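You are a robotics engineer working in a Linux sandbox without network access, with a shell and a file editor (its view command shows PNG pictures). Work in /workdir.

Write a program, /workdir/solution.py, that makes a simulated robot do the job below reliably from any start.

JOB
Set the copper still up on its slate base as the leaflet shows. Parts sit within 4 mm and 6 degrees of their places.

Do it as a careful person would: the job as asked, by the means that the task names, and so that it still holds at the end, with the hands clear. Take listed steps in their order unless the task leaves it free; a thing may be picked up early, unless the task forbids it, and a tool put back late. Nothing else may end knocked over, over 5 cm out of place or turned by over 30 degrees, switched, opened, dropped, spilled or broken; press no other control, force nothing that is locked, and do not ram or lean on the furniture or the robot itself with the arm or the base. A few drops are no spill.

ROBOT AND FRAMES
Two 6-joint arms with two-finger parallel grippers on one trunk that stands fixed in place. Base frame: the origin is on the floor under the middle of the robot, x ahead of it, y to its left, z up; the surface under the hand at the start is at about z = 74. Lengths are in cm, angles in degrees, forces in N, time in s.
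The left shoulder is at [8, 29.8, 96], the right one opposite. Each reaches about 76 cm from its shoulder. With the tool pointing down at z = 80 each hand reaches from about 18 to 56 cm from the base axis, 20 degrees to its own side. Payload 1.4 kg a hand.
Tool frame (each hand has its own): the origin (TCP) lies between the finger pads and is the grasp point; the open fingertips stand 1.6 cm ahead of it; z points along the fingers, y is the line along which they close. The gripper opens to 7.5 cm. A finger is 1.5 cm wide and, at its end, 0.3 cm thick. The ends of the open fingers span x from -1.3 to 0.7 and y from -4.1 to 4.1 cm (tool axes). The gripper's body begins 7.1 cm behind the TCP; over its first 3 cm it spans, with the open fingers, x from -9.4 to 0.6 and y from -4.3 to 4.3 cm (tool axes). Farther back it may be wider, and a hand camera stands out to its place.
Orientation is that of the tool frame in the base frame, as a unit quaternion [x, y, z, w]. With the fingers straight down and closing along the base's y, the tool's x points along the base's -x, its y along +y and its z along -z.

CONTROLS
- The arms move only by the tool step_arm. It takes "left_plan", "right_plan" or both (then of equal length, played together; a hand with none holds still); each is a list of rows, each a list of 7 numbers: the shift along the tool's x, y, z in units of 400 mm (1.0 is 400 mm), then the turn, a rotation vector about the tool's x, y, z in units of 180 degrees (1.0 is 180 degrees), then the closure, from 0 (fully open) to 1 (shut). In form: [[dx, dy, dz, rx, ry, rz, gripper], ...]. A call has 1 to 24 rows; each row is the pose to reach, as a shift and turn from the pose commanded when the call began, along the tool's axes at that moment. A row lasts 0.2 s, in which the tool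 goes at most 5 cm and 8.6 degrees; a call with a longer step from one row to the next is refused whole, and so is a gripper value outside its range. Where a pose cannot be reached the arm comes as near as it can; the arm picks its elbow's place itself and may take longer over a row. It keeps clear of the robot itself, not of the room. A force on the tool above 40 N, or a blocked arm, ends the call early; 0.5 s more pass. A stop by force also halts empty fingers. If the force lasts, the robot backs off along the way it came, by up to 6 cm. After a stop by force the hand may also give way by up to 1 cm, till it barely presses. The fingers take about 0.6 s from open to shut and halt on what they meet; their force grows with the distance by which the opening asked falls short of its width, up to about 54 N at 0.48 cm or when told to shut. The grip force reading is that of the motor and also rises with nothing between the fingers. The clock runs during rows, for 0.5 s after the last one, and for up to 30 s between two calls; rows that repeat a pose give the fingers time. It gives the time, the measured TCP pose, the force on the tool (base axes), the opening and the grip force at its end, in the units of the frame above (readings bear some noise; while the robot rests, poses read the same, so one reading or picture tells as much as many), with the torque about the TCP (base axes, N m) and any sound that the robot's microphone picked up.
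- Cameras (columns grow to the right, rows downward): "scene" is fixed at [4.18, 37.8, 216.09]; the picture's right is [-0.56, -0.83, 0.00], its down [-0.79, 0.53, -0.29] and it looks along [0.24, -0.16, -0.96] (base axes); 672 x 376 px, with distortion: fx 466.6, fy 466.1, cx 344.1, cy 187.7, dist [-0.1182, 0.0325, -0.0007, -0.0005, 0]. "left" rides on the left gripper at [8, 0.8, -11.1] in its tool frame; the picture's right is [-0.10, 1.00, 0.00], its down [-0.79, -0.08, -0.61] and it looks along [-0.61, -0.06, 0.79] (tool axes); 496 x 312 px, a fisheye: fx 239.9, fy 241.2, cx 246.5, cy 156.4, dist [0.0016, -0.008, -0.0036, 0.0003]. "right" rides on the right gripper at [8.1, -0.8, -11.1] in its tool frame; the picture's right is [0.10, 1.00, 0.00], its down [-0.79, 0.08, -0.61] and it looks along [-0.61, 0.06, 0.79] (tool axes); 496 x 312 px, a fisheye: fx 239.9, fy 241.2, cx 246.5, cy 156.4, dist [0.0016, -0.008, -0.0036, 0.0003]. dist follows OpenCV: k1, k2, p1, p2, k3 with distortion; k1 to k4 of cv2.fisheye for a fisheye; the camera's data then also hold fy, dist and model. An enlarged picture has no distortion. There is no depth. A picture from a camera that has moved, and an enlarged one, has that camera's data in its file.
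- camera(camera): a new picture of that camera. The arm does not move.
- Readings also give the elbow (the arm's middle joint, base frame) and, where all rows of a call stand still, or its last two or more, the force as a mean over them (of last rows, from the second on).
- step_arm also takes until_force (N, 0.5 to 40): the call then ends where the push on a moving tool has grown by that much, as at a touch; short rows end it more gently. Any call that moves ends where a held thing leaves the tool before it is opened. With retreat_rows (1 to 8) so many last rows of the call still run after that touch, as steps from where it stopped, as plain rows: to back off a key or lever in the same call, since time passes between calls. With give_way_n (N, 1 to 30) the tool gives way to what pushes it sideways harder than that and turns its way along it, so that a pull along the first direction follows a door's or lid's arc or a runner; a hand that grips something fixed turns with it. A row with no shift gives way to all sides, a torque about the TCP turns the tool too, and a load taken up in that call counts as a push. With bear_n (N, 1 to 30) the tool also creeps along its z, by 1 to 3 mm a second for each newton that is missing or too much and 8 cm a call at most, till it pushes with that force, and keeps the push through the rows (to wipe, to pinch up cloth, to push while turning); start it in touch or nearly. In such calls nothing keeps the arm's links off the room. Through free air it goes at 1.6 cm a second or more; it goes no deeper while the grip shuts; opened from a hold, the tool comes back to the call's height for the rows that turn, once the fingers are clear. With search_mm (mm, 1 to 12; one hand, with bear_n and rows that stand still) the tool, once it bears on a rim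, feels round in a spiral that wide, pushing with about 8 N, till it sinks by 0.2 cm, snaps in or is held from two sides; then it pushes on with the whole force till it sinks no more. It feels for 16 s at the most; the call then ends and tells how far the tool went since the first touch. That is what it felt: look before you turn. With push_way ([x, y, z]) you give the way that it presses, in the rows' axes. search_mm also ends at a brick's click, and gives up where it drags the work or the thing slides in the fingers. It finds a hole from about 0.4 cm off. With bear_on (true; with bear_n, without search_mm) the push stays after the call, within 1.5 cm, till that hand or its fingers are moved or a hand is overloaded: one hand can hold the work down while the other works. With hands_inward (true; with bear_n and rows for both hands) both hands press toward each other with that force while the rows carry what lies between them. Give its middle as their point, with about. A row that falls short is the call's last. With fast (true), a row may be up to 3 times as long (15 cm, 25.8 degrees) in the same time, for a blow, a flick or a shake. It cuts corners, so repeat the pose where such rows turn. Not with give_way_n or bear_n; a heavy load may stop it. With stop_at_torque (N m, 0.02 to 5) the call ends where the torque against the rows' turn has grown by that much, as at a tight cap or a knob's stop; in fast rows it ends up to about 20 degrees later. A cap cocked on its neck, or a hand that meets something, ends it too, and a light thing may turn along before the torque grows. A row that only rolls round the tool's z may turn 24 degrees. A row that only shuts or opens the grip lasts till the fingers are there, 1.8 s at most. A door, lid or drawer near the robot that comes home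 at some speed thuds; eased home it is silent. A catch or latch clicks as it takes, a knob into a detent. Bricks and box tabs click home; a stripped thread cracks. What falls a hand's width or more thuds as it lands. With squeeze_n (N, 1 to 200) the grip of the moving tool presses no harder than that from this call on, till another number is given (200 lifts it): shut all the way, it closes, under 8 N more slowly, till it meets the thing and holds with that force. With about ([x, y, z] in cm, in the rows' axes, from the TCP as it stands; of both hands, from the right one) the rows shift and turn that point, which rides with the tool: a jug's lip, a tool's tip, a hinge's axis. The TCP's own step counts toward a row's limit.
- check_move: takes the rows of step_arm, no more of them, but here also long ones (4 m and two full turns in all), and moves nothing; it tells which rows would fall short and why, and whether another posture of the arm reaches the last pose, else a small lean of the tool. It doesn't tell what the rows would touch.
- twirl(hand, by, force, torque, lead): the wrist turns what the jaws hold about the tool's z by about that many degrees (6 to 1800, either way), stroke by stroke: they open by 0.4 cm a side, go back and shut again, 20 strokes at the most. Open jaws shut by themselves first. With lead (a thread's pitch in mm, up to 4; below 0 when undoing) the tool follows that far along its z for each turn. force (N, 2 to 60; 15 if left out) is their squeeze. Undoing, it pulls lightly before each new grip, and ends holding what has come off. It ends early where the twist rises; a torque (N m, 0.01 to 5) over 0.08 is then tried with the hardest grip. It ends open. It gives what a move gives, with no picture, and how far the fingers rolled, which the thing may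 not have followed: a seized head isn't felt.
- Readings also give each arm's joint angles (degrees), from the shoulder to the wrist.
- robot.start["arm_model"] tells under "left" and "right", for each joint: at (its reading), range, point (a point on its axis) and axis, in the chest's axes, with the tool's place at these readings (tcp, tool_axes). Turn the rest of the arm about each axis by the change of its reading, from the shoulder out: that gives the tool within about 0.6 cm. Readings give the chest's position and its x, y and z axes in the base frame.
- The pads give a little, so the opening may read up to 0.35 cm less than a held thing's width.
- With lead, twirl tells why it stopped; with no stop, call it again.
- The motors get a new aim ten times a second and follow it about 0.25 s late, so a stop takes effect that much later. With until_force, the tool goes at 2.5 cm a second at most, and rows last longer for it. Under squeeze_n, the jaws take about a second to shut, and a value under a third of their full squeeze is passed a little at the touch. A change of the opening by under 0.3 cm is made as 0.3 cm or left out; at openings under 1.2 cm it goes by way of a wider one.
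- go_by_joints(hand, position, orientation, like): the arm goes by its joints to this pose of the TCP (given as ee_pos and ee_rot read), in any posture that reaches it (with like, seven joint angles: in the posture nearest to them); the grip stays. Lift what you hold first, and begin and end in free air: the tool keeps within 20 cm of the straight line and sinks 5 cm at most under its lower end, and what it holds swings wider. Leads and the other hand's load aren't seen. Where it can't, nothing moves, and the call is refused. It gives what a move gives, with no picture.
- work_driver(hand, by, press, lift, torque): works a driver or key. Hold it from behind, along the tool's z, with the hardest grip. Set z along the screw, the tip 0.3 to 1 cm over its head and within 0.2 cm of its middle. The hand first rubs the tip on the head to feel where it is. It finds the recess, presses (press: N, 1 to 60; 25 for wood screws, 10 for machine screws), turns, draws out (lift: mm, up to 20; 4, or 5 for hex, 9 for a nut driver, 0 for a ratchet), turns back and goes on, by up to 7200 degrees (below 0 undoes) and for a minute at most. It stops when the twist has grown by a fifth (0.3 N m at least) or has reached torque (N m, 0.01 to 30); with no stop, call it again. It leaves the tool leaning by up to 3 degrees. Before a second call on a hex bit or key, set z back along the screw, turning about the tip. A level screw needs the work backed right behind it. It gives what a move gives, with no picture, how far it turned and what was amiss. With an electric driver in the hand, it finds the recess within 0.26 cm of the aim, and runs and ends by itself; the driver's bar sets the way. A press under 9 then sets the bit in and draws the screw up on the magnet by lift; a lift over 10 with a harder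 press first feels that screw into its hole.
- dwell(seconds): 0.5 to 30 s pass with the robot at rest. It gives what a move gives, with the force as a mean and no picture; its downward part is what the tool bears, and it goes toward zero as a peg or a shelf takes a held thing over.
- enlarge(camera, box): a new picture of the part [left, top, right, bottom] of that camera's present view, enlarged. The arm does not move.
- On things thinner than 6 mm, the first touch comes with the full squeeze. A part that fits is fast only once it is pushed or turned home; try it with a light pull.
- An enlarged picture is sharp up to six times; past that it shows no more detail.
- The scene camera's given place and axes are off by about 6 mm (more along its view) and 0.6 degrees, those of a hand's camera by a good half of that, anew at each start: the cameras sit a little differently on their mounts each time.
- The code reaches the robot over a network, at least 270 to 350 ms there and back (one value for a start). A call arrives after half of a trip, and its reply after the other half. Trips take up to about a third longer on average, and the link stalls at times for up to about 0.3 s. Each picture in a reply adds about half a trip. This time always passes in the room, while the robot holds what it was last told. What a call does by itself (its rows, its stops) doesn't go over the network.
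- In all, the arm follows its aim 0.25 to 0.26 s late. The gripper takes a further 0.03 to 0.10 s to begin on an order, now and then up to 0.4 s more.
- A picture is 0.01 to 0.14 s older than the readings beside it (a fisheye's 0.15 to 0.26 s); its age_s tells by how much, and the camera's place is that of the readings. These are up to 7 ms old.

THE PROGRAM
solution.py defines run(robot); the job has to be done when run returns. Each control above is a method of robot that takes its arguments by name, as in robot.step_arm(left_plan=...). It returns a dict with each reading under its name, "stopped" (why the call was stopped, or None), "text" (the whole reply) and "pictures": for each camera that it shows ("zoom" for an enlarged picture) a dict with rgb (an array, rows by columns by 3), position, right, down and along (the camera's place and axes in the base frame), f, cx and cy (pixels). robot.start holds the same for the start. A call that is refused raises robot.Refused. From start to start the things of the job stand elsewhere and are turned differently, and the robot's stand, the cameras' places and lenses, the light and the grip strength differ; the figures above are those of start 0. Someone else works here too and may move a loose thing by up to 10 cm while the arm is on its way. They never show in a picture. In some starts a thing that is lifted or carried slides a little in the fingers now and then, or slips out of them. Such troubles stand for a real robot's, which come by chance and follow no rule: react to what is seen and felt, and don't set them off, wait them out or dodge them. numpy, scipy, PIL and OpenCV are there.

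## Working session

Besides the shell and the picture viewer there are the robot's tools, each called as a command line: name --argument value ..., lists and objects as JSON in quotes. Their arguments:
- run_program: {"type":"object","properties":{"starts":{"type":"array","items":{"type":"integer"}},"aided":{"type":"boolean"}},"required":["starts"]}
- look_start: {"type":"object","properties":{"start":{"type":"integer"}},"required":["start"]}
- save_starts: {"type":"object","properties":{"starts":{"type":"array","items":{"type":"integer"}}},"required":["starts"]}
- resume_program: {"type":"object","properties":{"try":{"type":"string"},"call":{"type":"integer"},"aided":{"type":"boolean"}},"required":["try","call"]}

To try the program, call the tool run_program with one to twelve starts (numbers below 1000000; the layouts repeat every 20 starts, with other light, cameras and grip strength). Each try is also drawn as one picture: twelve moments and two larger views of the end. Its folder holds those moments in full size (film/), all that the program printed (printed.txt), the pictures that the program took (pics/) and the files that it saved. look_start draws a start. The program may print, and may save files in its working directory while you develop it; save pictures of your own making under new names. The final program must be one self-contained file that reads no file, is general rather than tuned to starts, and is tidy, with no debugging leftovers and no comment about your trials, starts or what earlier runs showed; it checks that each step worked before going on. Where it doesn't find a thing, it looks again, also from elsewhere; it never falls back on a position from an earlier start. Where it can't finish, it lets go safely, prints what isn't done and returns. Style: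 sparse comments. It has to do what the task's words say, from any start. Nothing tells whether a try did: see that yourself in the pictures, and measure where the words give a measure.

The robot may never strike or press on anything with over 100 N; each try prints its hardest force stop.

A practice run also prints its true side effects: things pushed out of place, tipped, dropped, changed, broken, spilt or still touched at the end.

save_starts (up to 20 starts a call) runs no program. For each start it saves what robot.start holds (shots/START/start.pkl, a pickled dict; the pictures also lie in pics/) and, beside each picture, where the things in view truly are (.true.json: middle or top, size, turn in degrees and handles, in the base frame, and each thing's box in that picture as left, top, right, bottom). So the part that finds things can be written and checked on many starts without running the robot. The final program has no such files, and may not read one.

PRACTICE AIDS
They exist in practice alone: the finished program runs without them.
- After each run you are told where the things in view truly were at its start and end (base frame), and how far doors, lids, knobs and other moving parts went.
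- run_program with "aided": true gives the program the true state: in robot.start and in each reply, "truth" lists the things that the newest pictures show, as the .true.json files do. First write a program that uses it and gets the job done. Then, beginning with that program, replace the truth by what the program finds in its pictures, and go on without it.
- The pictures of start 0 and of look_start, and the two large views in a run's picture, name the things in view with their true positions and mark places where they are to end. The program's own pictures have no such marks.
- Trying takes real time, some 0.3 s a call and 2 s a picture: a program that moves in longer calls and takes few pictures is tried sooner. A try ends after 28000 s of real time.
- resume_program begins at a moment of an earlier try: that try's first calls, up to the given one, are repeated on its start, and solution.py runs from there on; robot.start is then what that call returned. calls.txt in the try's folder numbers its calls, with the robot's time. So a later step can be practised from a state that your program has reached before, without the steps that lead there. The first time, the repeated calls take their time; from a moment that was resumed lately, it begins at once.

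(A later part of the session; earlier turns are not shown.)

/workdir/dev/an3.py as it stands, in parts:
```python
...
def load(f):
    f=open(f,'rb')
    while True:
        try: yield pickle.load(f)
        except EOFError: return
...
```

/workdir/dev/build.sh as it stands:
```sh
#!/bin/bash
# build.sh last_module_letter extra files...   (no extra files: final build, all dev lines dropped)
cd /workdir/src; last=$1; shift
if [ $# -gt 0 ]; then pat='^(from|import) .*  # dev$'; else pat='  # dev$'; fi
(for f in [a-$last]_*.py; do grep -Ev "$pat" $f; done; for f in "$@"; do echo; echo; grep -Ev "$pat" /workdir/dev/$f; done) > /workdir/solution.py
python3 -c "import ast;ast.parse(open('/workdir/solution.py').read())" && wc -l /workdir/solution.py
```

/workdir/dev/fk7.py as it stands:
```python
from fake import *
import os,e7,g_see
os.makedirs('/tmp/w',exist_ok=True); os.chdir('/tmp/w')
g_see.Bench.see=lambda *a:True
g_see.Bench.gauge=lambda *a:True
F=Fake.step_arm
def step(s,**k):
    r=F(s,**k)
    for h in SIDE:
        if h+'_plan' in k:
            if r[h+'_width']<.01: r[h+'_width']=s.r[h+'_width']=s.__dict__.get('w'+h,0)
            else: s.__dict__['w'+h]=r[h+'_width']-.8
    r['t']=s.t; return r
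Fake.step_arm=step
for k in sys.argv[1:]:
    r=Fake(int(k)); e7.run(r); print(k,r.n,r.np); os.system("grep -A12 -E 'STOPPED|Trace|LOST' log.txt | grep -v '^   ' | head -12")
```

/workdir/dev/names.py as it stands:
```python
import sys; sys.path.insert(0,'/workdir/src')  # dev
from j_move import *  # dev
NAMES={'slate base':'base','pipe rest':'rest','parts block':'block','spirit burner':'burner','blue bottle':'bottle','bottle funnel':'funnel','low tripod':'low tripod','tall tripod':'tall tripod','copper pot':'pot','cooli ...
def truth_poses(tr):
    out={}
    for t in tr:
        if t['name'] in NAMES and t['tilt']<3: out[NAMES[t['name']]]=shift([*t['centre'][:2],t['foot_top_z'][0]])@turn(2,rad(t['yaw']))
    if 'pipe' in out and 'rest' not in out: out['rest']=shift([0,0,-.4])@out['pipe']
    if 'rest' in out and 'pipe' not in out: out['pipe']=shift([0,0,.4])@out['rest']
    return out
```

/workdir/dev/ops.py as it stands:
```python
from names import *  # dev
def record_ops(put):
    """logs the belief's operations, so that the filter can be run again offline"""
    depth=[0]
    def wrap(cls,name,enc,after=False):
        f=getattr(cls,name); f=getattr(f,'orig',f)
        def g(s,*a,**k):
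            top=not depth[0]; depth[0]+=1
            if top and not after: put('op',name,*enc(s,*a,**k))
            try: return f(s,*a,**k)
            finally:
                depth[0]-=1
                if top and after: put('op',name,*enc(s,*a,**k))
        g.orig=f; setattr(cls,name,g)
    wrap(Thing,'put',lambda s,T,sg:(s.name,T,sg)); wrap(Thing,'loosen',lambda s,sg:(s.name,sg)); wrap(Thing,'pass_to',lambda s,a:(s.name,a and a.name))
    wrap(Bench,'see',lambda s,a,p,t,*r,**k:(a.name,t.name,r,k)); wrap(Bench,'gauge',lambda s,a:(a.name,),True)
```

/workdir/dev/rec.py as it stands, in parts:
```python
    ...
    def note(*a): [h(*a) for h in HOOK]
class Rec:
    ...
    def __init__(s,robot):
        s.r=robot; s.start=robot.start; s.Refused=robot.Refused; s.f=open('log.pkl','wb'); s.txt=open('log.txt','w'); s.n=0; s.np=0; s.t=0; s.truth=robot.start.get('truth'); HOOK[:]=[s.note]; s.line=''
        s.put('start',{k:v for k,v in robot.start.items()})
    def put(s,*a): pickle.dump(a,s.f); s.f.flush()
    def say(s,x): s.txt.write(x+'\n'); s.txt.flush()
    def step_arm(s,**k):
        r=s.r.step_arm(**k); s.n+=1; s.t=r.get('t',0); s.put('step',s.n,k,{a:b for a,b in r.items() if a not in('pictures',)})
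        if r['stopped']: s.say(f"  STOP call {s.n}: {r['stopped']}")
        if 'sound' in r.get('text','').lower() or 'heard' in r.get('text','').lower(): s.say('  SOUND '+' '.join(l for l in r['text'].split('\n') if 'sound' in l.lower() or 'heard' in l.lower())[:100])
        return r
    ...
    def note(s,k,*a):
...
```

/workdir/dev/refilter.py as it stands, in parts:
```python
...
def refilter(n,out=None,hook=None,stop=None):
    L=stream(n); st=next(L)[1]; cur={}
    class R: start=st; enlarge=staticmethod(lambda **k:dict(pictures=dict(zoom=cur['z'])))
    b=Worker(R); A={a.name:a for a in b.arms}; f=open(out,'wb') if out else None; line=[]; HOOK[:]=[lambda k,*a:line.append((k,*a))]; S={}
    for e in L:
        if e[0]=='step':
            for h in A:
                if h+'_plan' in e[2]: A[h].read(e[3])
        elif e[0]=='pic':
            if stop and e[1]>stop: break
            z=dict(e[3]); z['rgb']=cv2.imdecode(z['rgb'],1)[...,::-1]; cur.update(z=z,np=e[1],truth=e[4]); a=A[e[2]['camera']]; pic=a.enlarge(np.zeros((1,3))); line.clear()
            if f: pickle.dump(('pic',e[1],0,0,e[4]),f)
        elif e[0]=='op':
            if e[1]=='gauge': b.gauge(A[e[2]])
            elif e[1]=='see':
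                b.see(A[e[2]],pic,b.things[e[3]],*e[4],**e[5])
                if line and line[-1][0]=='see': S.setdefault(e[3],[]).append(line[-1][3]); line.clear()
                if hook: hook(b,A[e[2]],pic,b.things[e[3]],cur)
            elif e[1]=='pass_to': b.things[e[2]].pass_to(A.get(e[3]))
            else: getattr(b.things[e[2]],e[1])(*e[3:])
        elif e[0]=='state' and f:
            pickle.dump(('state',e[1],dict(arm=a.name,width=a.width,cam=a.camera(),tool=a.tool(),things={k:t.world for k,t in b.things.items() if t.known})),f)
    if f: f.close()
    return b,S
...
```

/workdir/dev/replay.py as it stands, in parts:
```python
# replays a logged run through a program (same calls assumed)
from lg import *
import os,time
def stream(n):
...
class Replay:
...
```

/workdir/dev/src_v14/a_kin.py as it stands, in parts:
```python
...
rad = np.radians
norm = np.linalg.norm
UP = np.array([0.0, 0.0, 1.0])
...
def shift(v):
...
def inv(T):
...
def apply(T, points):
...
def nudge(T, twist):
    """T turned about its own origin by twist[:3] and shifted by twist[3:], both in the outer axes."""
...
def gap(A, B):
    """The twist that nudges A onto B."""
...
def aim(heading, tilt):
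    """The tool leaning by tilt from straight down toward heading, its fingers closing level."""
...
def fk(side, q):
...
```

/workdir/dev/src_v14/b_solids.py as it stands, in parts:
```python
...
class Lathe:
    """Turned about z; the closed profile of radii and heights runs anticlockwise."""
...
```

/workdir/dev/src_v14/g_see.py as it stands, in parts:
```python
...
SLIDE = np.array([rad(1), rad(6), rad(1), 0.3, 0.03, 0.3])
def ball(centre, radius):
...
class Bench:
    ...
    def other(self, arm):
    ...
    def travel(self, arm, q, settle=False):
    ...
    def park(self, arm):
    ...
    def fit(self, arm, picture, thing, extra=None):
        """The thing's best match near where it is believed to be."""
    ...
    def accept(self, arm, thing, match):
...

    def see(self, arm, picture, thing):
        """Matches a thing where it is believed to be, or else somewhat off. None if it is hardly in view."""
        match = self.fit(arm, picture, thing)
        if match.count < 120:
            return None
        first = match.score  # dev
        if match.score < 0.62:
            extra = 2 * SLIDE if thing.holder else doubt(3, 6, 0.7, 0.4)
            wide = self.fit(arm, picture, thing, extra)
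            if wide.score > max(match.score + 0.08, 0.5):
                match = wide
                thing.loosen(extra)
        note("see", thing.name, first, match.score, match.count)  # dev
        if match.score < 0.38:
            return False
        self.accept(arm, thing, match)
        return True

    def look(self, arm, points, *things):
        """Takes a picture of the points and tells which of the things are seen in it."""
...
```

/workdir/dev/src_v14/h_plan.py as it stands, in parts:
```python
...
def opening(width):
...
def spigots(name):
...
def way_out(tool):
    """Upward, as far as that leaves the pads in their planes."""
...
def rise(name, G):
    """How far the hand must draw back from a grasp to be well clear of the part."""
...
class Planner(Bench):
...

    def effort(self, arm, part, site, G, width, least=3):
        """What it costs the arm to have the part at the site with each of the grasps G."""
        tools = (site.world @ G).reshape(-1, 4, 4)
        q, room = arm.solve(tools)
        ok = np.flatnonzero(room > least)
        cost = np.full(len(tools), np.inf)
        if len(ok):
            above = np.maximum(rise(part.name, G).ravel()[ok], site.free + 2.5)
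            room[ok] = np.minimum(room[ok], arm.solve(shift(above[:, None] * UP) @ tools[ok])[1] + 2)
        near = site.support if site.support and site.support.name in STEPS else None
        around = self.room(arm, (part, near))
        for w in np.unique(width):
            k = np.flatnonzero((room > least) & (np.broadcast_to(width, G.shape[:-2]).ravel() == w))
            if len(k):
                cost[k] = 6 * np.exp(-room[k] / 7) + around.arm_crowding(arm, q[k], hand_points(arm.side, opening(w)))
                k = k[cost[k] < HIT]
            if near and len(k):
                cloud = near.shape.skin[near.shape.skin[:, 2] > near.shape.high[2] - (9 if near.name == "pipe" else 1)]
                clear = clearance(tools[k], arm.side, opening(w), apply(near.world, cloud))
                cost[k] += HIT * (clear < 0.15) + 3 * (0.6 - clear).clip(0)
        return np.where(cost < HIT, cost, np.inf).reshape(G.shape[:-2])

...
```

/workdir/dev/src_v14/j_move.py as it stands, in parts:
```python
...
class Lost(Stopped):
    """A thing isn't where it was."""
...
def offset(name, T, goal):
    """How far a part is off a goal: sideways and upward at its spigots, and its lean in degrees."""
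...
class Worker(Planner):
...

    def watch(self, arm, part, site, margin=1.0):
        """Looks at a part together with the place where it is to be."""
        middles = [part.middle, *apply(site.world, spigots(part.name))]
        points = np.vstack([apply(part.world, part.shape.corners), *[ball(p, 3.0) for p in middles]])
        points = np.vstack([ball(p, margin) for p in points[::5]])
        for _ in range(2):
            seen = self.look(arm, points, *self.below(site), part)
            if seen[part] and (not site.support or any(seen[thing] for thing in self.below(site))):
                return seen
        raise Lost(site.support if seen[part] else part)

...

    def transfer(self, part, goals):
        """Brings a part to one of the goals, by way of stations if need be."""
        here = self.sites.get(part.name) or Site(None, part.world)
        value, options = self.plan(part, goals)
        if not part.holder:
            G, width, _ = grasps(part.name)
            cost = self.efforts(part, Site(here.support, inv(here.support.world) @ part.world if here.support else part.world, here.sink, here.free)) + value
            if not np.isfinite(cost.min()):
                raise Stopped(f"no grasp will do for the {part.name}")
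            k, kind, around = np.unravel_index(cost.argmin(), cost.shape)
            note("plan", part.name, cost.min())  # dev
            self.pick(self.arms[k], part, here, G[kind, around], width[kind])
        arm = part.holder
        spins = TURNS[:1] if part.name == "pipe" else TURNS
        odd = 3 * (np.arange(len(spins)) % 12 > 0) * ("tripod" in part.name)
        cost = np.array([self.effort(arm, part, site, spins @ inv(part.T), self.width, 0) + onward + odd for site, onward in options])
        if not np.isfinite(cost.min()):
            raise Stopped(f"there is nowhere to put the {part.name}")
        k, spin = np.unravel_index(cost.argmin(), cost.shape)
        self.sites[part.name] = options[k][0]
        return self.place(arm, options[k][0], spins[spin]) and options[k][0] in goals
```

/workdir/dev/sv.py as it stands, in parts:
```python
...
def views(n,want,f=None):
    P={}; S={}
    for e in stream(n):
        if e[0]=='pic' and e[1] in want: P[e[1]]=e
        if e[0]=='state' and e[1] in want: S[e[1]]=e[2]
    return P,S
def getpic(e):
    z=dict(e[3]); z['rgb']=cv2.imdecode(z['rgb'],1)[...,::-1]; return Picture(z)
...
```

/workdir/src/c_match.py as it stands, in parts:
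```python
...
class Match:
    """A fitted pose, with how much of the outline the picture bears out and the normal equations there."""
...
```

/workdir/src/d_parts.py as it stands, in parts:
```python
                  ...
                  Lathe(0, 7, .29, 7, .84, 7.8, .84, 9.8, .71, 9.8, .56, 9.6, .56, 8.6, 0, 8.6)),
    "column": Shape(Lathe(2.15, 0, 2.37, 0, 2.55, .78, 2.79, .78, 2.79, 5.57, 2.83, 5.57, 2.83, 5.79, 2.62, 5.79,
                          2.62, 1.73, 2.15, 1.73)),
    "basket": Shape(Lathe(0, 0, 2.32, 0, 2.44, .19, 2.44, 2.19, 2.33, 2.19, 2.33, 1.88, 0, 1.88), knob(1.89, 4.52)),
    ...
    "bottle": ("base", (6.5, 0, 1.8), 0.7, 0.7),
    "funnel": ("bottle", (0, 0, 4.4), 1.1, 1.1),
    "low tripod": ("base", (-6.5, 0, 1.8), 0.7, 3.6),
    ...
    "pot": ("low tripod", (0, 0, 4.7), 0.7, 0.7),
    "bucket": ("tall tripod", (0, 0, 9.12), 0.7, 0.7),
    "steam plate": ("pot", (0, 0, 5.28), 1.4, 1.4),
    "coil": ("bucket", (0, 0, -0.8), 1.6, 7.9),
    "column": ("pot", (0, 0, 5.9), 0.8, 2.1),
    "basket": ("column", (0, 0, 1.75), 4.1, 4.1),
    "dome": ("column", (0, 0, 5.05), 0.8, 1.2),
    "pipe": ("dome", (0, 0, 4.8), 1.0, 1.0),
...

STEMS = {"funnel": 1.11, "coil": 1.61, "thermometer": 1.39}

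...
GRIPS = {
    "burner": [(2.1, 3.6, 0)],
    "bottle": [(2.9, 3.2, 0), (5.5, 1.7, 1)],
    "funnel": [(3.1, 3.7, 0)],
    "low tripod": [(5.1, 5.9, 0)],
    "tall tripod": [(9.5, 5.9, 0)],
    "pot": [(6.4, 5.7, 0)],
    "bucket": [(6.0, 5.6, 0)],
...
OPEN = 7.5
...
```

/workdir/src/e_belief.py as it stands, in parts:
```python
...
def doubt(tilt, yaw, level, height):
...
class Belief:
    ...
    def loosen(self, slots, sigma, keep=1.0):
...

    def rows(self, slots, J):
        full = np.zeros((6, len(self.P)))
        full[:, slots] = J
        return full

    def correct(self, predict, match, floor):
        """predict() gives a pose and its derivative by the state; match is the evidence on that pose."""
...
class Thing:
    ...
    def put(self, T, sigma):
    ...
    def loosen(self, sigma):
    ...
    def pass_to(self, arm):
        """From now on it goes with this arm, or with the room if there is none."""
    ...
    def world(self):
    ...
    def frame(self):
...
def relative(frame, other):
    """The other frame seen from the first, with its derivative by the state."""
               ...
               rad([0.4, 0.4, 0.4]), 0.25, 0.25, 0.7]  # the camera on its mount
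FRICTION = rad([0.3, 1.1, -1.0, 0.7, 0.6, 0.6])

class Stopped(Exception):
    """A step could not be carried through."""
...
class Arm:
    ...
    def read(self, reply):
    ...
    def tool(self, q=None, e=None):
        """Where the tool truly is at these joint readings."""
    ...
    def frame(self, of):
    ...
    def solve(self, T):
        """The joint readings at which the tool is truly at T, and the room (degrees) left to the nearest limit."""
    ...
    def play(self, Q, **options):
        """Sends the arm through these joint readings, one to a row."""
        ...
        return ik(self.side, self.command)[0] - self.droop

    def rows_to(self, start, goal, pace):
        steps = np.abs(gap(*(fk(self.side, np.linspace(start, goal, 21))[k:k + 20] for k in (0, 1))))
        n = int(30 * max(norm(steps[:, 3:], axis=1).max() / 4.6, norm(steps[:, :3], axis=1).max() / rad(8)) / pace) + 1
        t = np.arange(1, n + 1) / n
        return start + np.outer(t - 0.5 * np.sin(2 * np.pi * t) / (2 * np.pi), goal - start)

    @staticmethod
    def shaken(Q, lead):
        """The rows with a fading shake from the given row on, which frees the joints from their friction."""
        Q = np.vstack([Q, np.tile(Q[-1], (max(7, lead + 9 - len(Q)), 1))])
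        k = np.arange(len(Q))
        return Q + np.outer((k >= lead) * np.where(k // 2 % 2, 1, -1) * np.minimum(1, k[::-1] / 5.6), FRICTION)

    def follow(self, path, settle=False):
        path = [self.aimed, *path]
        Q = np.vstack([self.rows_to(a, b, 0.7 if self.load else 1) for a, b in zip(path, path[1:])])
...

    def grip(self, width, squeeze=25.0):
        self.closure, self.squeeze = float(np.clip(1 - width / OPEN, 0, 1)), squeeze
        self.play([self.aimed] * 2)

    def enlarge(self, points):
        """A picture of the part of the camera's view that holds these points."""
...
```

```bash
cd /workdir/dev; python3 - <<'EOF'
p='/workdir/src/d_parts.py'; s=open(p).read()
s=s.replace("2.62, 1.73, 2.15, 1.73","2.62, 2.58, 2.22, 2.58").replace('Lathe(2.15, 0, 2.37, 0','Lathe(2.22, 0, 2.37, 0')
s=s.replace('("pot", (0, 0, 5.28), 1.4, 1.4)','("pot", (0, 0, 5.18), 1.4, 1.4)').replace('("pot", (0, 0, 5.9), 0.8, 2.1)','("pot", (0, 0, 5.8), 0.8, 2.1)')
s=s.replace('("column", (0, 0, 1.75), 4.1, 4.1)','("column", (0, 0, 2.58), 3.2, 3.2)').replace('(0, 0, 5.05), 0.8, 1.2)','(0, 0, 5.0), 0.8, 1.3)')
s=s.replace('(0, 0, 9.12)','(0, 0, 9.1)').replace('(0, 0, -0.8), 1.6, 7.9','(0, 0, -0.85), 1.7, 7.9').replace('(0, 0, 4.4), 1.1, 1.1','(0, 0, 4.37), 1.1, 1.1')
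s=s.replace('"funnel": 1.11','"funnel": 1.07').replace('[(2.1, 3.6, 0)]','[(2.1, 3.55, 0)]').replace('[(3.1, 3.7, 0)]','[(3.0, 3.6, 0)]').replace('[(6.4, 5.7, 0)]','[(6.3, 5.7, 0)]')
open(p,'w').write(s)

p='/workdir/src/e_belief.py'; s=open(p).read()
s=s.replace("FRICTION = rad([0.3, 1.1, -1.0, 0.7, 0.6, 0.6])","SHAKE = rad([0.4, 0.0, -0.85, 1.0, 0.75, 0.7])")
a=s.index("    @staticmethod\n    def shaken"); b=s.index("    def grip(")
s=s[:a]+'''    def eased(self, Q, start=0):
        """The rows from start on, with the shoulder led by its friction and a fading shake of the other joints."""
        Q = np.vstack([Q, np.tile(Q[-1], (6, 1))])
        k = np.arange(len(Q))
        way = Q[-1, 1] - (Q[start - 1, 1] if start else self.q[1])
        reach = norm(fk(self.side, Q[-1])[:2, 3] - [6, 30 * self.side])
        Q[start:-1, 1] += np.tanh(way / rad(0.1)) * rad(0.35 + 0.009 * reach)
        return Q + np.outer((k >= start) * (-1) ** k * np.minimum(1, k[::-1] / 5), SHAKE)

    def follow(self, path, settle=False):
        path = [self.aimed, *path]
        Q = np.vstack([self.rows_to(a, b, 0.7 if self.load else 1) for a, b in zip(path, path[1:])])
        self.trust = 0
        self.play(self.eased(np.vstack([Q, Q[-1:]]), len(Q)) if settle else np.vstack([Q, Q[-1:]]))

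    def glide(self, goal, speed=0.5):
        """Moves the tool along a straight line and lets it settle there."""
        start = self.tool(self.aimed)
        twist = gap(start, goal)
        n = int(max(norm(twist[3:]) / speed, norm(twist[:3]) / rad(3))) + 1
        Q, room = self.solve(nudge(start, np.outer(np.arange(1, n + 1) / n, twist)))
        if room[-1] < -1.5:
            raise Stopped("out of reach")
        self.play(self.eased(Q))

    def learn(self):
        """Notes how far the arm, hanging free, has come to rest off its aim."""
        self.trust = min(self.trust + 1, 3)
        self.droop = self.droop + (self.aimed - self.q).clip(-rad(0.8), rad(0.8)) / (self.trust + 0.5)

'''+s[b:]
s=s.replace('''    def rows(self, slots, J):''','''    def tie(self, thing, support, T, sigma):
        """Takes it as known that a thing lies at T in its support's axes."""
        self.correct(lambda: relative(support.frame(), thing.frame()), Match(T, H=np.diag(sigma ** -2.0), b=np.zeros(6)), 0)

    def rows(self, slots, J):''')
open(p,'w').write(s)

p='/workdir/src/h_plan.py'; s=open(p).read()
s=s.replace('''    def effort(self, arm, part, site, G, width, least=3):
        """What it costs the arm to have the part at the site with each of the grasps G."""
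        tools = (site.world @ G).reshape(-1, 4, 4)
''','''    def effort(self, arm, part, site, G, width, held=False):
        """What it costs the arm to have the part at the site with each of the grasps G."""
        tools, least = (shift(0.35 * held * UP) @ site.world @ G).reshape(-1, 4, 4), 0 if held else 3
''')
open(p,'w').write(s)

p='/workdir/src/j_move.py'; s=open(p).read()
a=s.index("    def watch("); b=s.index("    def transfer(")
s=s[:a]+'''    def watch(self, arm, part, site=None, margin=1.0):
        """Looks at a part together with the place where it is to be."""
        below = self.below(site) if site else []
        middles = [part.middle, *(apply(site.world, spigots(part.name)) if site else [])]
        points = np.vstack([apply(part.world, part.shape.corners), *[ball(p, 3.0) for p in middles]])
        points = np.vstack([ball(p, margin) for p in points[::5]])
        for _ in range(2):
            seen = self.look(arm, points, *below, part)
            if seen[part] and not (below and seen[site.support] is False):
                return
        raise Lost(site.support if seen[part] else part)

    def pick(self, arm, part, site, G, width):
        note("pick", part.name, arm.name, G)  # dev
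        self.park(self.other(arm))
        arm.grip(opening(width))
        out = shift(way_out(part.world @ G) * rise(part.name, G))
        self.travel(arm, arm.solve(out @ part.world @ G)[0], settle=True)
        part.loosen(doubt(0.2, 0.5, 0.1, 0.02))
        self.watch(arm, part, site, 3.0)
        arm.learn()
        if norm(gap(arm.tool(), out @ part.world @ G)[3:]) > 0.7:
            arm.glide(out @ part.world @ G)
            self.watch(arm, part, site)
            arm.learn()
        for _ in range(4):
            arm.glide(part.world @ G)
            self.watch(arm, part, site)
            arm.learn()
            note("approach", gap(arm.tool(), part.world @ G))  # dev
            if norm(gap(arm.tool(), part.world @ G)[3:]) < 0.2:
                break
        arm.grip(min(width + 0.8, OPEN))
        arm.grip(0)
        note("closed", arm.width, width)  # dev
        if abs(arm.width + 0.1 - width) > 0.5:
            arm.grip(opening(width))
            arm.glide(out @ arm.tool())
            raise Lost(part)
        part.pass_to(arm)
        part.loosen(np.r_[rad([2, 2, 2]), 0.1, 0.15, 0.1])
        self.seated.discard(part.name)
        self.width = width
        arm.glide(shift((site.free + 3) * UP) @ arm.tool())
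        self.watch(arm, part)

    def hover(self, arm, site, spin, height, tolerance):
        """Steers the held part to this height over its site."""
        part = arm.load
        for _ in range(5):
            arm.glide(site.world @ shift(height * UP) @ spin @ inv(part.T))
            part.loosen(0.05 * SLIDE)
            self.watch(arm, part, site)
            arm.learn()
            aside, above, lean = offset(part.name, part.world, site.world @ spin)
            note("hover", height, aside, above, lean)  # dev
            if aside < tolerance and lean < 1.5 and abs(above - height) < 0.35:
                return

    def lower(self, arm, site, spin):
        """Lets the held part down into its site, and gives up where it catches."""
        part, goal = arm.load, site.world @ spin
        seated, depth = goal @ inv(part.T), max(site.sink - 0.55, 0.1)
        while True:
            arm.glide(shift(depth * goal[:3, 2]) @ seated, 0.25)
            part.loosen(0.2 * SLIDE)
            self.watch(arm, part)
            aside, above, lean = offset(part.name, part.world, goal)
            note("lower", depth, aside, above, lean)  # dev
            if above < 0.25 or above > depth + 0.65:
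                return above < 0.25
            depth = max(depth - 2.5, 0.1) if depth > 0.4 and above < min(depth + 0.3, site.sink - 0.3) else depth - 0.3

    def place(self, arm, site, spin):
        part = arm.load
        note("place", part.name, arm.name, site)  # dev
        self.travel(arm, arm.solve(site.world @ shift((site.free + 2.5) * UP) @ spin @ inv(part.T))[0], settle=True)
        part.loosen(0.5 * SLIDE)
        self.watch(arm, part, site, 2.5)
        arm.learn()
        for height in np.arange(site.free + 1.0, site.sink + 0.9, -2.5):
            self.hover(arm, site, spin, height, 0.25)
        for _ in range(3):
            self.hover(arm, site, spin, site.sink + 0.55, 0.13)
            if self.lower(arm, site, spin):
                break
            arm.glide(shift(1.0 * UP) @ arm.tool())
            self.jostled(site)
        else:
            self.hover(arm, site, spin, site.free + 2.5, 0.4)
            raise Stopped(f"the {part.name} would not go in")
        G = inv(part.T)
        part.pass_to(None)
        part.loosen(doubt(1.5, 1.5, 0.08, 0.15))
        arm.grip(min(self.width + 0.6, OPEN))
        arm.grip(opening(self.width))
        arm.glide(shift(way_out(arm.tool()) * rise(part.name, G)) @ arm.tool())
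        self.jostled(site)
        self.watch(arm, part, site)
        aside, above, lean = offset(part.name, part.world, site.world @ spin)
        note("placed", part.name, aside, above, lean)  # dev
        if aside > 0.4 or abs(above) > 0.3 or lean > 4:
            return False
        if site.support and not site.beside:
            self.belief.tie(part, site.support, site.T @ spin, doubt(0.3, 90, 0.1, 0.03))
        return True

    def jostled(self, site):
        for thing in self.below(site):
            thing.loosen(doubt(0.1, 0.2, 0.01 if thing.name == "base" else 0.04, 0.005))

'''+s[b:]
s=s.replace("self.width, 0) + onward","self.width, True) + onward")
open(p,'w').write(s)
p='/workdir/dev/ops.py'; s=open(p).read()
s+="    wrap(Belief,'tie',lambda s,a,b,T,sg:(a.name,b.name,T,sg))\n"
open(p,'w').write(s)
p='/workdir/dev/refilter.py'; s=open(p).read()
s=s.replace("            elif e[1]=='pass_to'","            elif e[1]=='tie': b.belief.tie(b.things[e[2]],b.things[e[3]],*e[4:])\n            elif e[1]=='pass_to'")
open(p,'w').write(s)
p='/workdir/dev/rec.py'; s=open(p).read()
s=s.replace("from names import *  # dev","from ops import *  # dev").replace("        s.put('start',{k:v for k,v in robot.start.items()})","        s.put('start',{k:v for k,v in robot.start.items()}); record_ops(s.put)")
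s=s.replace("if a not in('pictures',)})","if a not in('pictures','text','truth')})")
s=s.replace("s.say(f\"  STOP call {s.n}: {r['stopped']}\")","s.say(f\"  STOP call {s.n}: {r['stopped']} | {r['text'][:80]!r}\")")
open(p,'w').write(s)
EOF
python3 refilter.py 14.1,14.2,14.7,14.9 | cut -c1-62; python3 fk7.py 0 1 4 16 3 5
```

```text
burner       mean [-0.01  0.01 -0.07] sd [0.03 0.03 0.02] alon
bottle       mean [ 0.01  0.02 -0.06] sd [0.03 0.02 0.03] alon
funnel       mean [-0.   -0.01 -0.11] sd [0.05 0.03 0.02] alon
low tripod   mean [ 0.01  0.01 -0.03] sd [0.03 0.05 0.03] alon
tall tripod  mean [-0.15  0.01  0.07] sd [0.27 0.02 0.18] alon
pot          mean [ 0.02  0.02 -0.01] sd [0.02 0.02 0.01] alon
bucket       mean [ 0.01 -0.02 -0.  ] sd [0.02 0.05 0.02] alon
steam plate  mean [ 0.08  0.01 -0.01] sd [0.01 0.05 0.01] alon
coil         mean [ 0.02 -0.01 -0.01] sd [0.03 0.02 0.01] alon
column       mean [ 0.03 -0.04  0.01] sd [0.04 0.05 0.01] alon
basket       mean [0.02 0.02 0.01] sd [0.03 0.02 0.01] along [
base:81 rest:72 block:76 burner:71 bottle:75 funnel:69 low tr:
done 715.2000000000006 7.725357698
0 252 148
done 683.8000000000004 13.745372576
1 242 139
done 728.2000000000006 20.265151005
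4 263 156
done 734.2000000000005 26.579513853
16 262 148
done 749.2000000000005 32.607974221
3 261 148
done 683.6000000000005 38.145372559
5 242 139
```

```bash
cd /workdir/dev; cat > t.py <<'EOF'
import an3,sys
from an3 import *
for n in (1,2,7,9):
    tr=None; out=[]
    for e in load(f'/tmp/rf14.{n}.pkl'):
        if e[0]=='pic' and e[4]: tr={NAMES.get(t['name']):t for t in e[4]}
        if e[0]=='state' and 'tall tripod' in tr and 'base' in tr and tr['tall tripod']['foot_top_z'][0]>75.9:
            T=e[2]['things']; out.append((e[1],(apply(T['tall tripod'],[0,0,4.9])-apply(T['base'],[0,0,1.25])-np.array(tr['tall tripod']['centre'])+tr['base']['centre']).round(2).tolist()))
    print(n,out[::2])
EOF
python3 t.py
```

```text
1 [(88, [-0.0, 0.09, 0.02]), (90, [-0.32, -0.01, 0.29]), (92, [-0.35, -0.03, 0.34]), (94, [-0.29, 0.05, 0.31]), (96, [-0.37, 0.04, 0.31]), (98, [-0.37, 0.05, 0.28]), (100, [-0.35, -0.5, 0.41]), (102, [-0.36, -0.48, 0.38])]
2 [(86, [0.03, -0.05, -0.01]), (88, [0.11, -0.01, -0.12]), (90, [0.07, 0.04, -0.12]), (92, [0.0, 0.04, -0.04]), (94, [0.05, 0.04, -0.07]), (96, [0.05, 0.07, -0.0]), (98, [0.08, 0.07, -0.04]), (100, [-0.01, 0.08, -0.07])]
7 [(90, [-0.06, 0.08, 0.02]), (92, [0.02, -0.01, -0.06]), (94, [-0.01, 0.04, -0.15]), (96, [-0.08, 0.06, -0.1]), (98, [-0.04, -0.02, -0.03]), (100, [-0.02, -0.0, 0.02]), (102, [-0.07, 0.03, -0.09]), (104, [0.01, -0.02, -0.1]), (106, [-0.05, 0.01, -0.06]), (108, [-0.03, 0.01, -0.04]), (110, [-0.1, -0.03, -0.01]), (112, [0.02, 0.05, -0.1]), (114, [-0.06, -0.01, -0.05])]
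9 [(89, [-0.02, -0.0, -0.12]), (91, [0.01, -0.12, 0.02]), (93, [0.09, -0.08, 0.03]), (95, [0.08, -0.11, 0.04]), (97, [0.06, -0.09, -0.01]), (99, [0.06, 0.01, 0.02]), (101, [-0.01, -0.04, 0.01]), (103, [0.01, -0.04, -0.05])]
```

```bash
cd /workdir/dev; python3 - <<'EOF'
p='/workdir/dev/sv.py'; s=open(p).read()
s=s.replace("    return P,S\n","""    if os.environ.get('RF'):
        import an3
        for e in an3.load(f'/tmp/rf{n}.pkl'):
            if e[0]=='state' and e[1] in want: S[e[1]].update(e[2]); S[e[1]]['tools'][e[2]['arm']]=(e[2]['tool'],e[2]['width'])
    return P,S
""")
open(p,'w').write(s)
EOF
awk '/PICK tall/{f++} f==1' ../runs/014_start1/log.txt | head -40 | tr '\n' ';' | sed 's/  */ /g'; rm -f a.png; RF=1 python3 sv.py 14.1 3 496 88 89 90 96 99 100
```

```text
PICK tall tripod right tilt 45 t=415 c198 cpu 8; p83 c202 tall t:74; p84 c204 tall t:74; appr 0.24 0.05 0.18; p85 c206 tall t:73; appr 0.01 -0.16 -0.02; p86 c208 tall t:74; appr 0.10 -0.10 0.15; p87 c210 tall t:74; appr 0.05 -0.01 0.07; closed 5.85 5.90; p88 c214 tall t:74;PLACE tall tripod right on base t=452 c214; p89 c217 base:66 tall t:67; p90 c219 base:86 tall t:67; offset 0.45 8.51 0.63; p91 c221 base:88 tall t:67; offset 0.46 8.50 0.74; p92 c223 base:90 tall t:67; offset 0.30 8.73 0.45; p93 c225 base:89 tall t:67; offset 0.16 8.45 0.42; p94 c227 base:85 tall t:67; offset 0.18 8.09 0.39; p95 c229 base:89 tall t:67; offset 0.07 8.11 0.16; p96 c231 base:87 tall t:64; offset 0.23 5.91 0.46; p97 c233 base:88 tall t:65; offset 0.14 5.78 0.34; p98 c235 base:74 tall t:66; offset 0.11 3.25 0.10; p99 c237 base:83 tall t:63; offset 0.21 0.96 0.15; p100 c239 base:81 tall t:63; offset 0.20 0.54 0.20; p101 c241 base:84 tall t:63; offset 0.22 1.10 0.29; p102 c243 base:85 tall t:63; offset 0.30 0.99 0.43;
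```

View /workdir/dev/a.png

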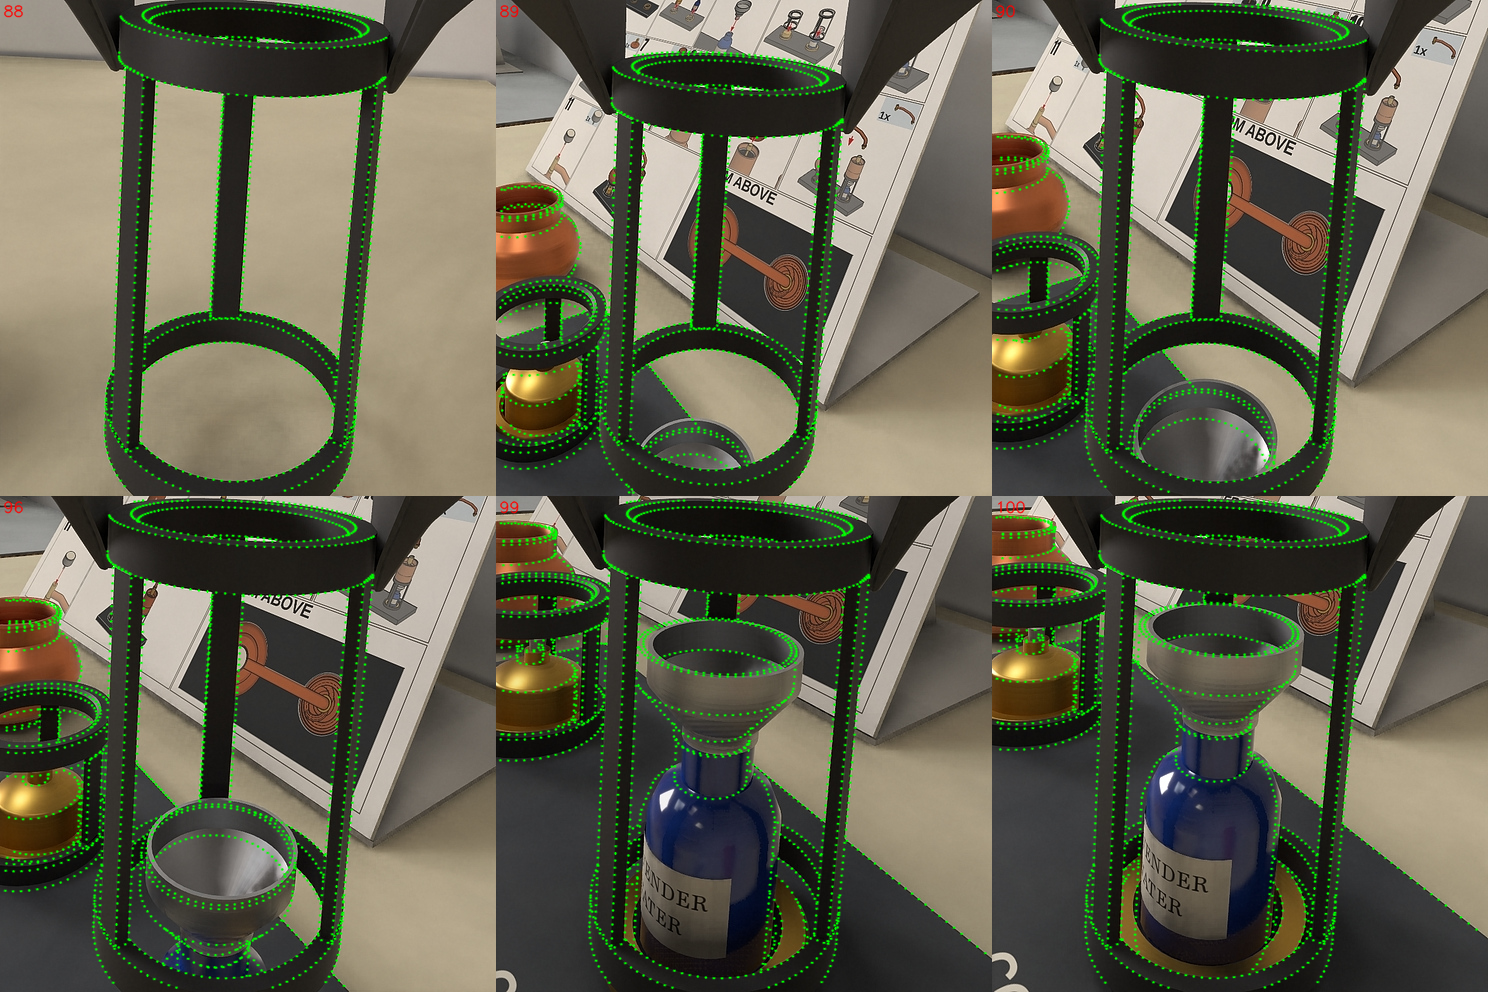

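```bash
cd /workdir/dev; python3 - <<'EOF'
p='/workdir/src/g_see.py'; s=open(p).read()
a=s.index("    def see(")
s=s[:a]+'''    def see(self, arm, picture, thing, keen=True):
        """Matches a thing where it is believed to be, or, if keen, somewhat off. None if it is hardly in view."""
        match = self.fit(arm, picture, thing)
        if match.count < 120:
            return None
        first = match.score  # dev
        if match.score < 0.62 and keen:
            extra = 2 * SLIDE if thing.holder else doubt(3, 6, 0.7, 0.4)
            wide = self.fit(arm, picture, thing, extra)
            if wide.score > max(match.score + 0.08, 0.5):
                match = wide
                thing.loosen(extra)
        note("see", thing.name, first, match.score, match.count)  # dev
        if match.score > (0.38 if keen else 0.5):
            self.accept(arm, thing, match)
        return match.score > 0.38

    def regard(self, arm, picture, main, focus):
        """Matches the main things and those around the focus, the nearest first. Tells which are seen."""
        def distance(thing):
            return norm(apply(thing.world, thing.shape.skin) - focus, axis=1).min()
        around = [t for t in self.things.values() if t.known and (t in main or (not t.holder and distance(t) < 16))]
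        around.sort(key=lambda t: (not t.holder, t.name == "base", distance(t)))
        seen = {thing: self.see(arm, picture, thing, thing in main and thing.name != "base") for thing in around}
        note("looked", self, arm)  # dev
        return seen
'''
open(p,'w').write(s)
p='/workdir/src/j_move.py'; s=open(p).read()
a=s.index("    def watch("); b=s.index("    def pick(")
s=s[:a]+'''    def watch(self, arm, part, site=None, margin=1.0):
        """Looks at a part together with the place where it is to be."""
        support = site and site.support
        middles = [part.middle, *(apply(site.world, spigots(part.name)) if site else [])]
        points = np.vstack([apply(part.world, part.shape.corners), *[ball(p, 3.5) for p in middles]])
        points = np.vstack([ball(p, margin) for p in points[::5]])
        for _ in range(2):
            seen = self.regard(arm, arm.enlarge(points), [part, support, site and site.beside], middles[-1])
            if seen[part] and seen.get(support) is not False:
                return
        raise Lost(support if seen[part] else part)

'''+s[b:]
open(p,'w').write(s)
p='/workdir/dev/ops.py'; s=open(p).read()
s=s.replace("wrap(Bench,'see',lambda s,a,p,t,*r,**k:(a.name,t.name,r,k));","wrap(Bench,'see',lambda s,a,p,t,*r,**k:(a.name,t.name,r,k)); wrap(Bench,'regard',lambda s,a,p,m,f:(a.name,[t.name for t in m if t],f));")
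open(p,'w').write(s)
p='/workdir/dev/refilter.py'; s=open(p).read()
a=s.index("            elif e[1]=='see':"); b=s.index("            elif e[1]=='tie'")
s=s[:a]+'''            elif e[1]=='see' and n.startswith('14.') and cur['np']>18: old.append(b.things[e[3]])
            elif e[1]=='see': b.see(A[e[2]],pic,b.things[e[3]],*e[4],**e[5])
            elif e[1]=='regard': b.regard(A[e[2]],pic,[b.things[m] for m in e[3]],e[4])
'''+s[b:]
s=s.replace("        elif e[0]=='state' and f:\n","""        elif e[0]=='state':
            if old: b.regard(a,pic,old[-2:],old[-1].T[:3,3] if not old[-1].holder else old[-1].world[:3,3]-UP); old.clear()
            for l in line:
                if l[0]=='see': S.setdefault(l[1],[]).append(l[3])
            if hook: hook(b,a,pic,cur,line)
            if not f: continue
""").replace("S={}\n","S={}; old=[]\n",1)
open(p,'w').write(s)
EOF
time python3 refilter.py 14.1,14.2,14.7,14.9
```

```text
burner       mean [-0.01  0.01 -0.07] sd [0.03 0.03 0.02] along [-0.01  0.05 -0.03 -0.04] across [ 0.05  0.02 -0.02  0.  ]
bottle       mean [ 0.02  0.02 -0.06] sd [0.04 0.02 0.03] along [ 0.03  0.06  0.02 -0.04] across [-0.01  0.04  0.04 -0.  ]
funnel       mean [ 0.   -0.02 -0.11] sd [0.05 0.03 0.02] along [-0.06 -0.04  0.07  0.03] across [-0.06 -0.01  0.01 -0.  ]
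low tripod   mean [ 0.02  0.01 -0.03] sd [0.04 0.05 0.04] along [ 0.07  0.05 -0.02 -0.01] across [ 0.09 -0.04 -0.02  0.  ]
tall tripod  mean [ 0.08  0.01 -0.08] sd [0.03 0.01 0.02] along [0.1  0.12 0.04 0.05] across [0.01 0.01 0.01 0.02]
pot          mean [0.   0.03 0.01] sd [0.02 0.03 0.01] along [ 0.02 -0.02 -0.    0.02] across [ 0.05 -0.02  0.06  0.05]
bucket       mean [ 0.01 -0.03 -0.04] sd [0.02 0.03 0.02] along [-0.    0.    0.01  0.04] across [-0.03 -0.06  0.01 -0.05]
steam plate  mean [ 0.06  0.02 -0.  ] sd [0.01 0.05 0.01] along [0.05 0.06 0.08 0.05] across [ 0.02 -0.05  0.09  0.01]
coil         mean [ 0.02 -0.02 -0.  ] sd [0.04 0.03 0.02] along [ 0.08  0.03 -0.03  0.03] across [ 0.01  0.01 -0.03 -0.05]
column       mean [ 0.02 -0.02  0.01] sd [0.03 0.04 0.02] along [-0.02  0.04  0.05  0.01] across [ 0.03 -0.01 -0.02 -0.09]
basket       mean [0.02 0.01 0.01] sd [0.01 0.01 0.01] along [0.01 0.03 0.01 0.04] across [ 0.02 -0.01  0.03  0.  ]
base:84 rest:78 block:80 burner:68 bottle:72 funnel:67 low tr:62 tall t:61 pot:71 bucket:76 steam :70 coil:69 column:76 basket:70 dome:85 pipe:67 thermo:92
real	1m38.042s
user	2m48.098s
sys	0m5.061s
```

```bash
cd /workdir/dev; python3 fk7.py 0 && ./build.sh j names.py ops.py rec.py e7.py
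```

```text
done 715.2000000000006 7.857310147
0 252 148
1438 /workdir/solution.py
```

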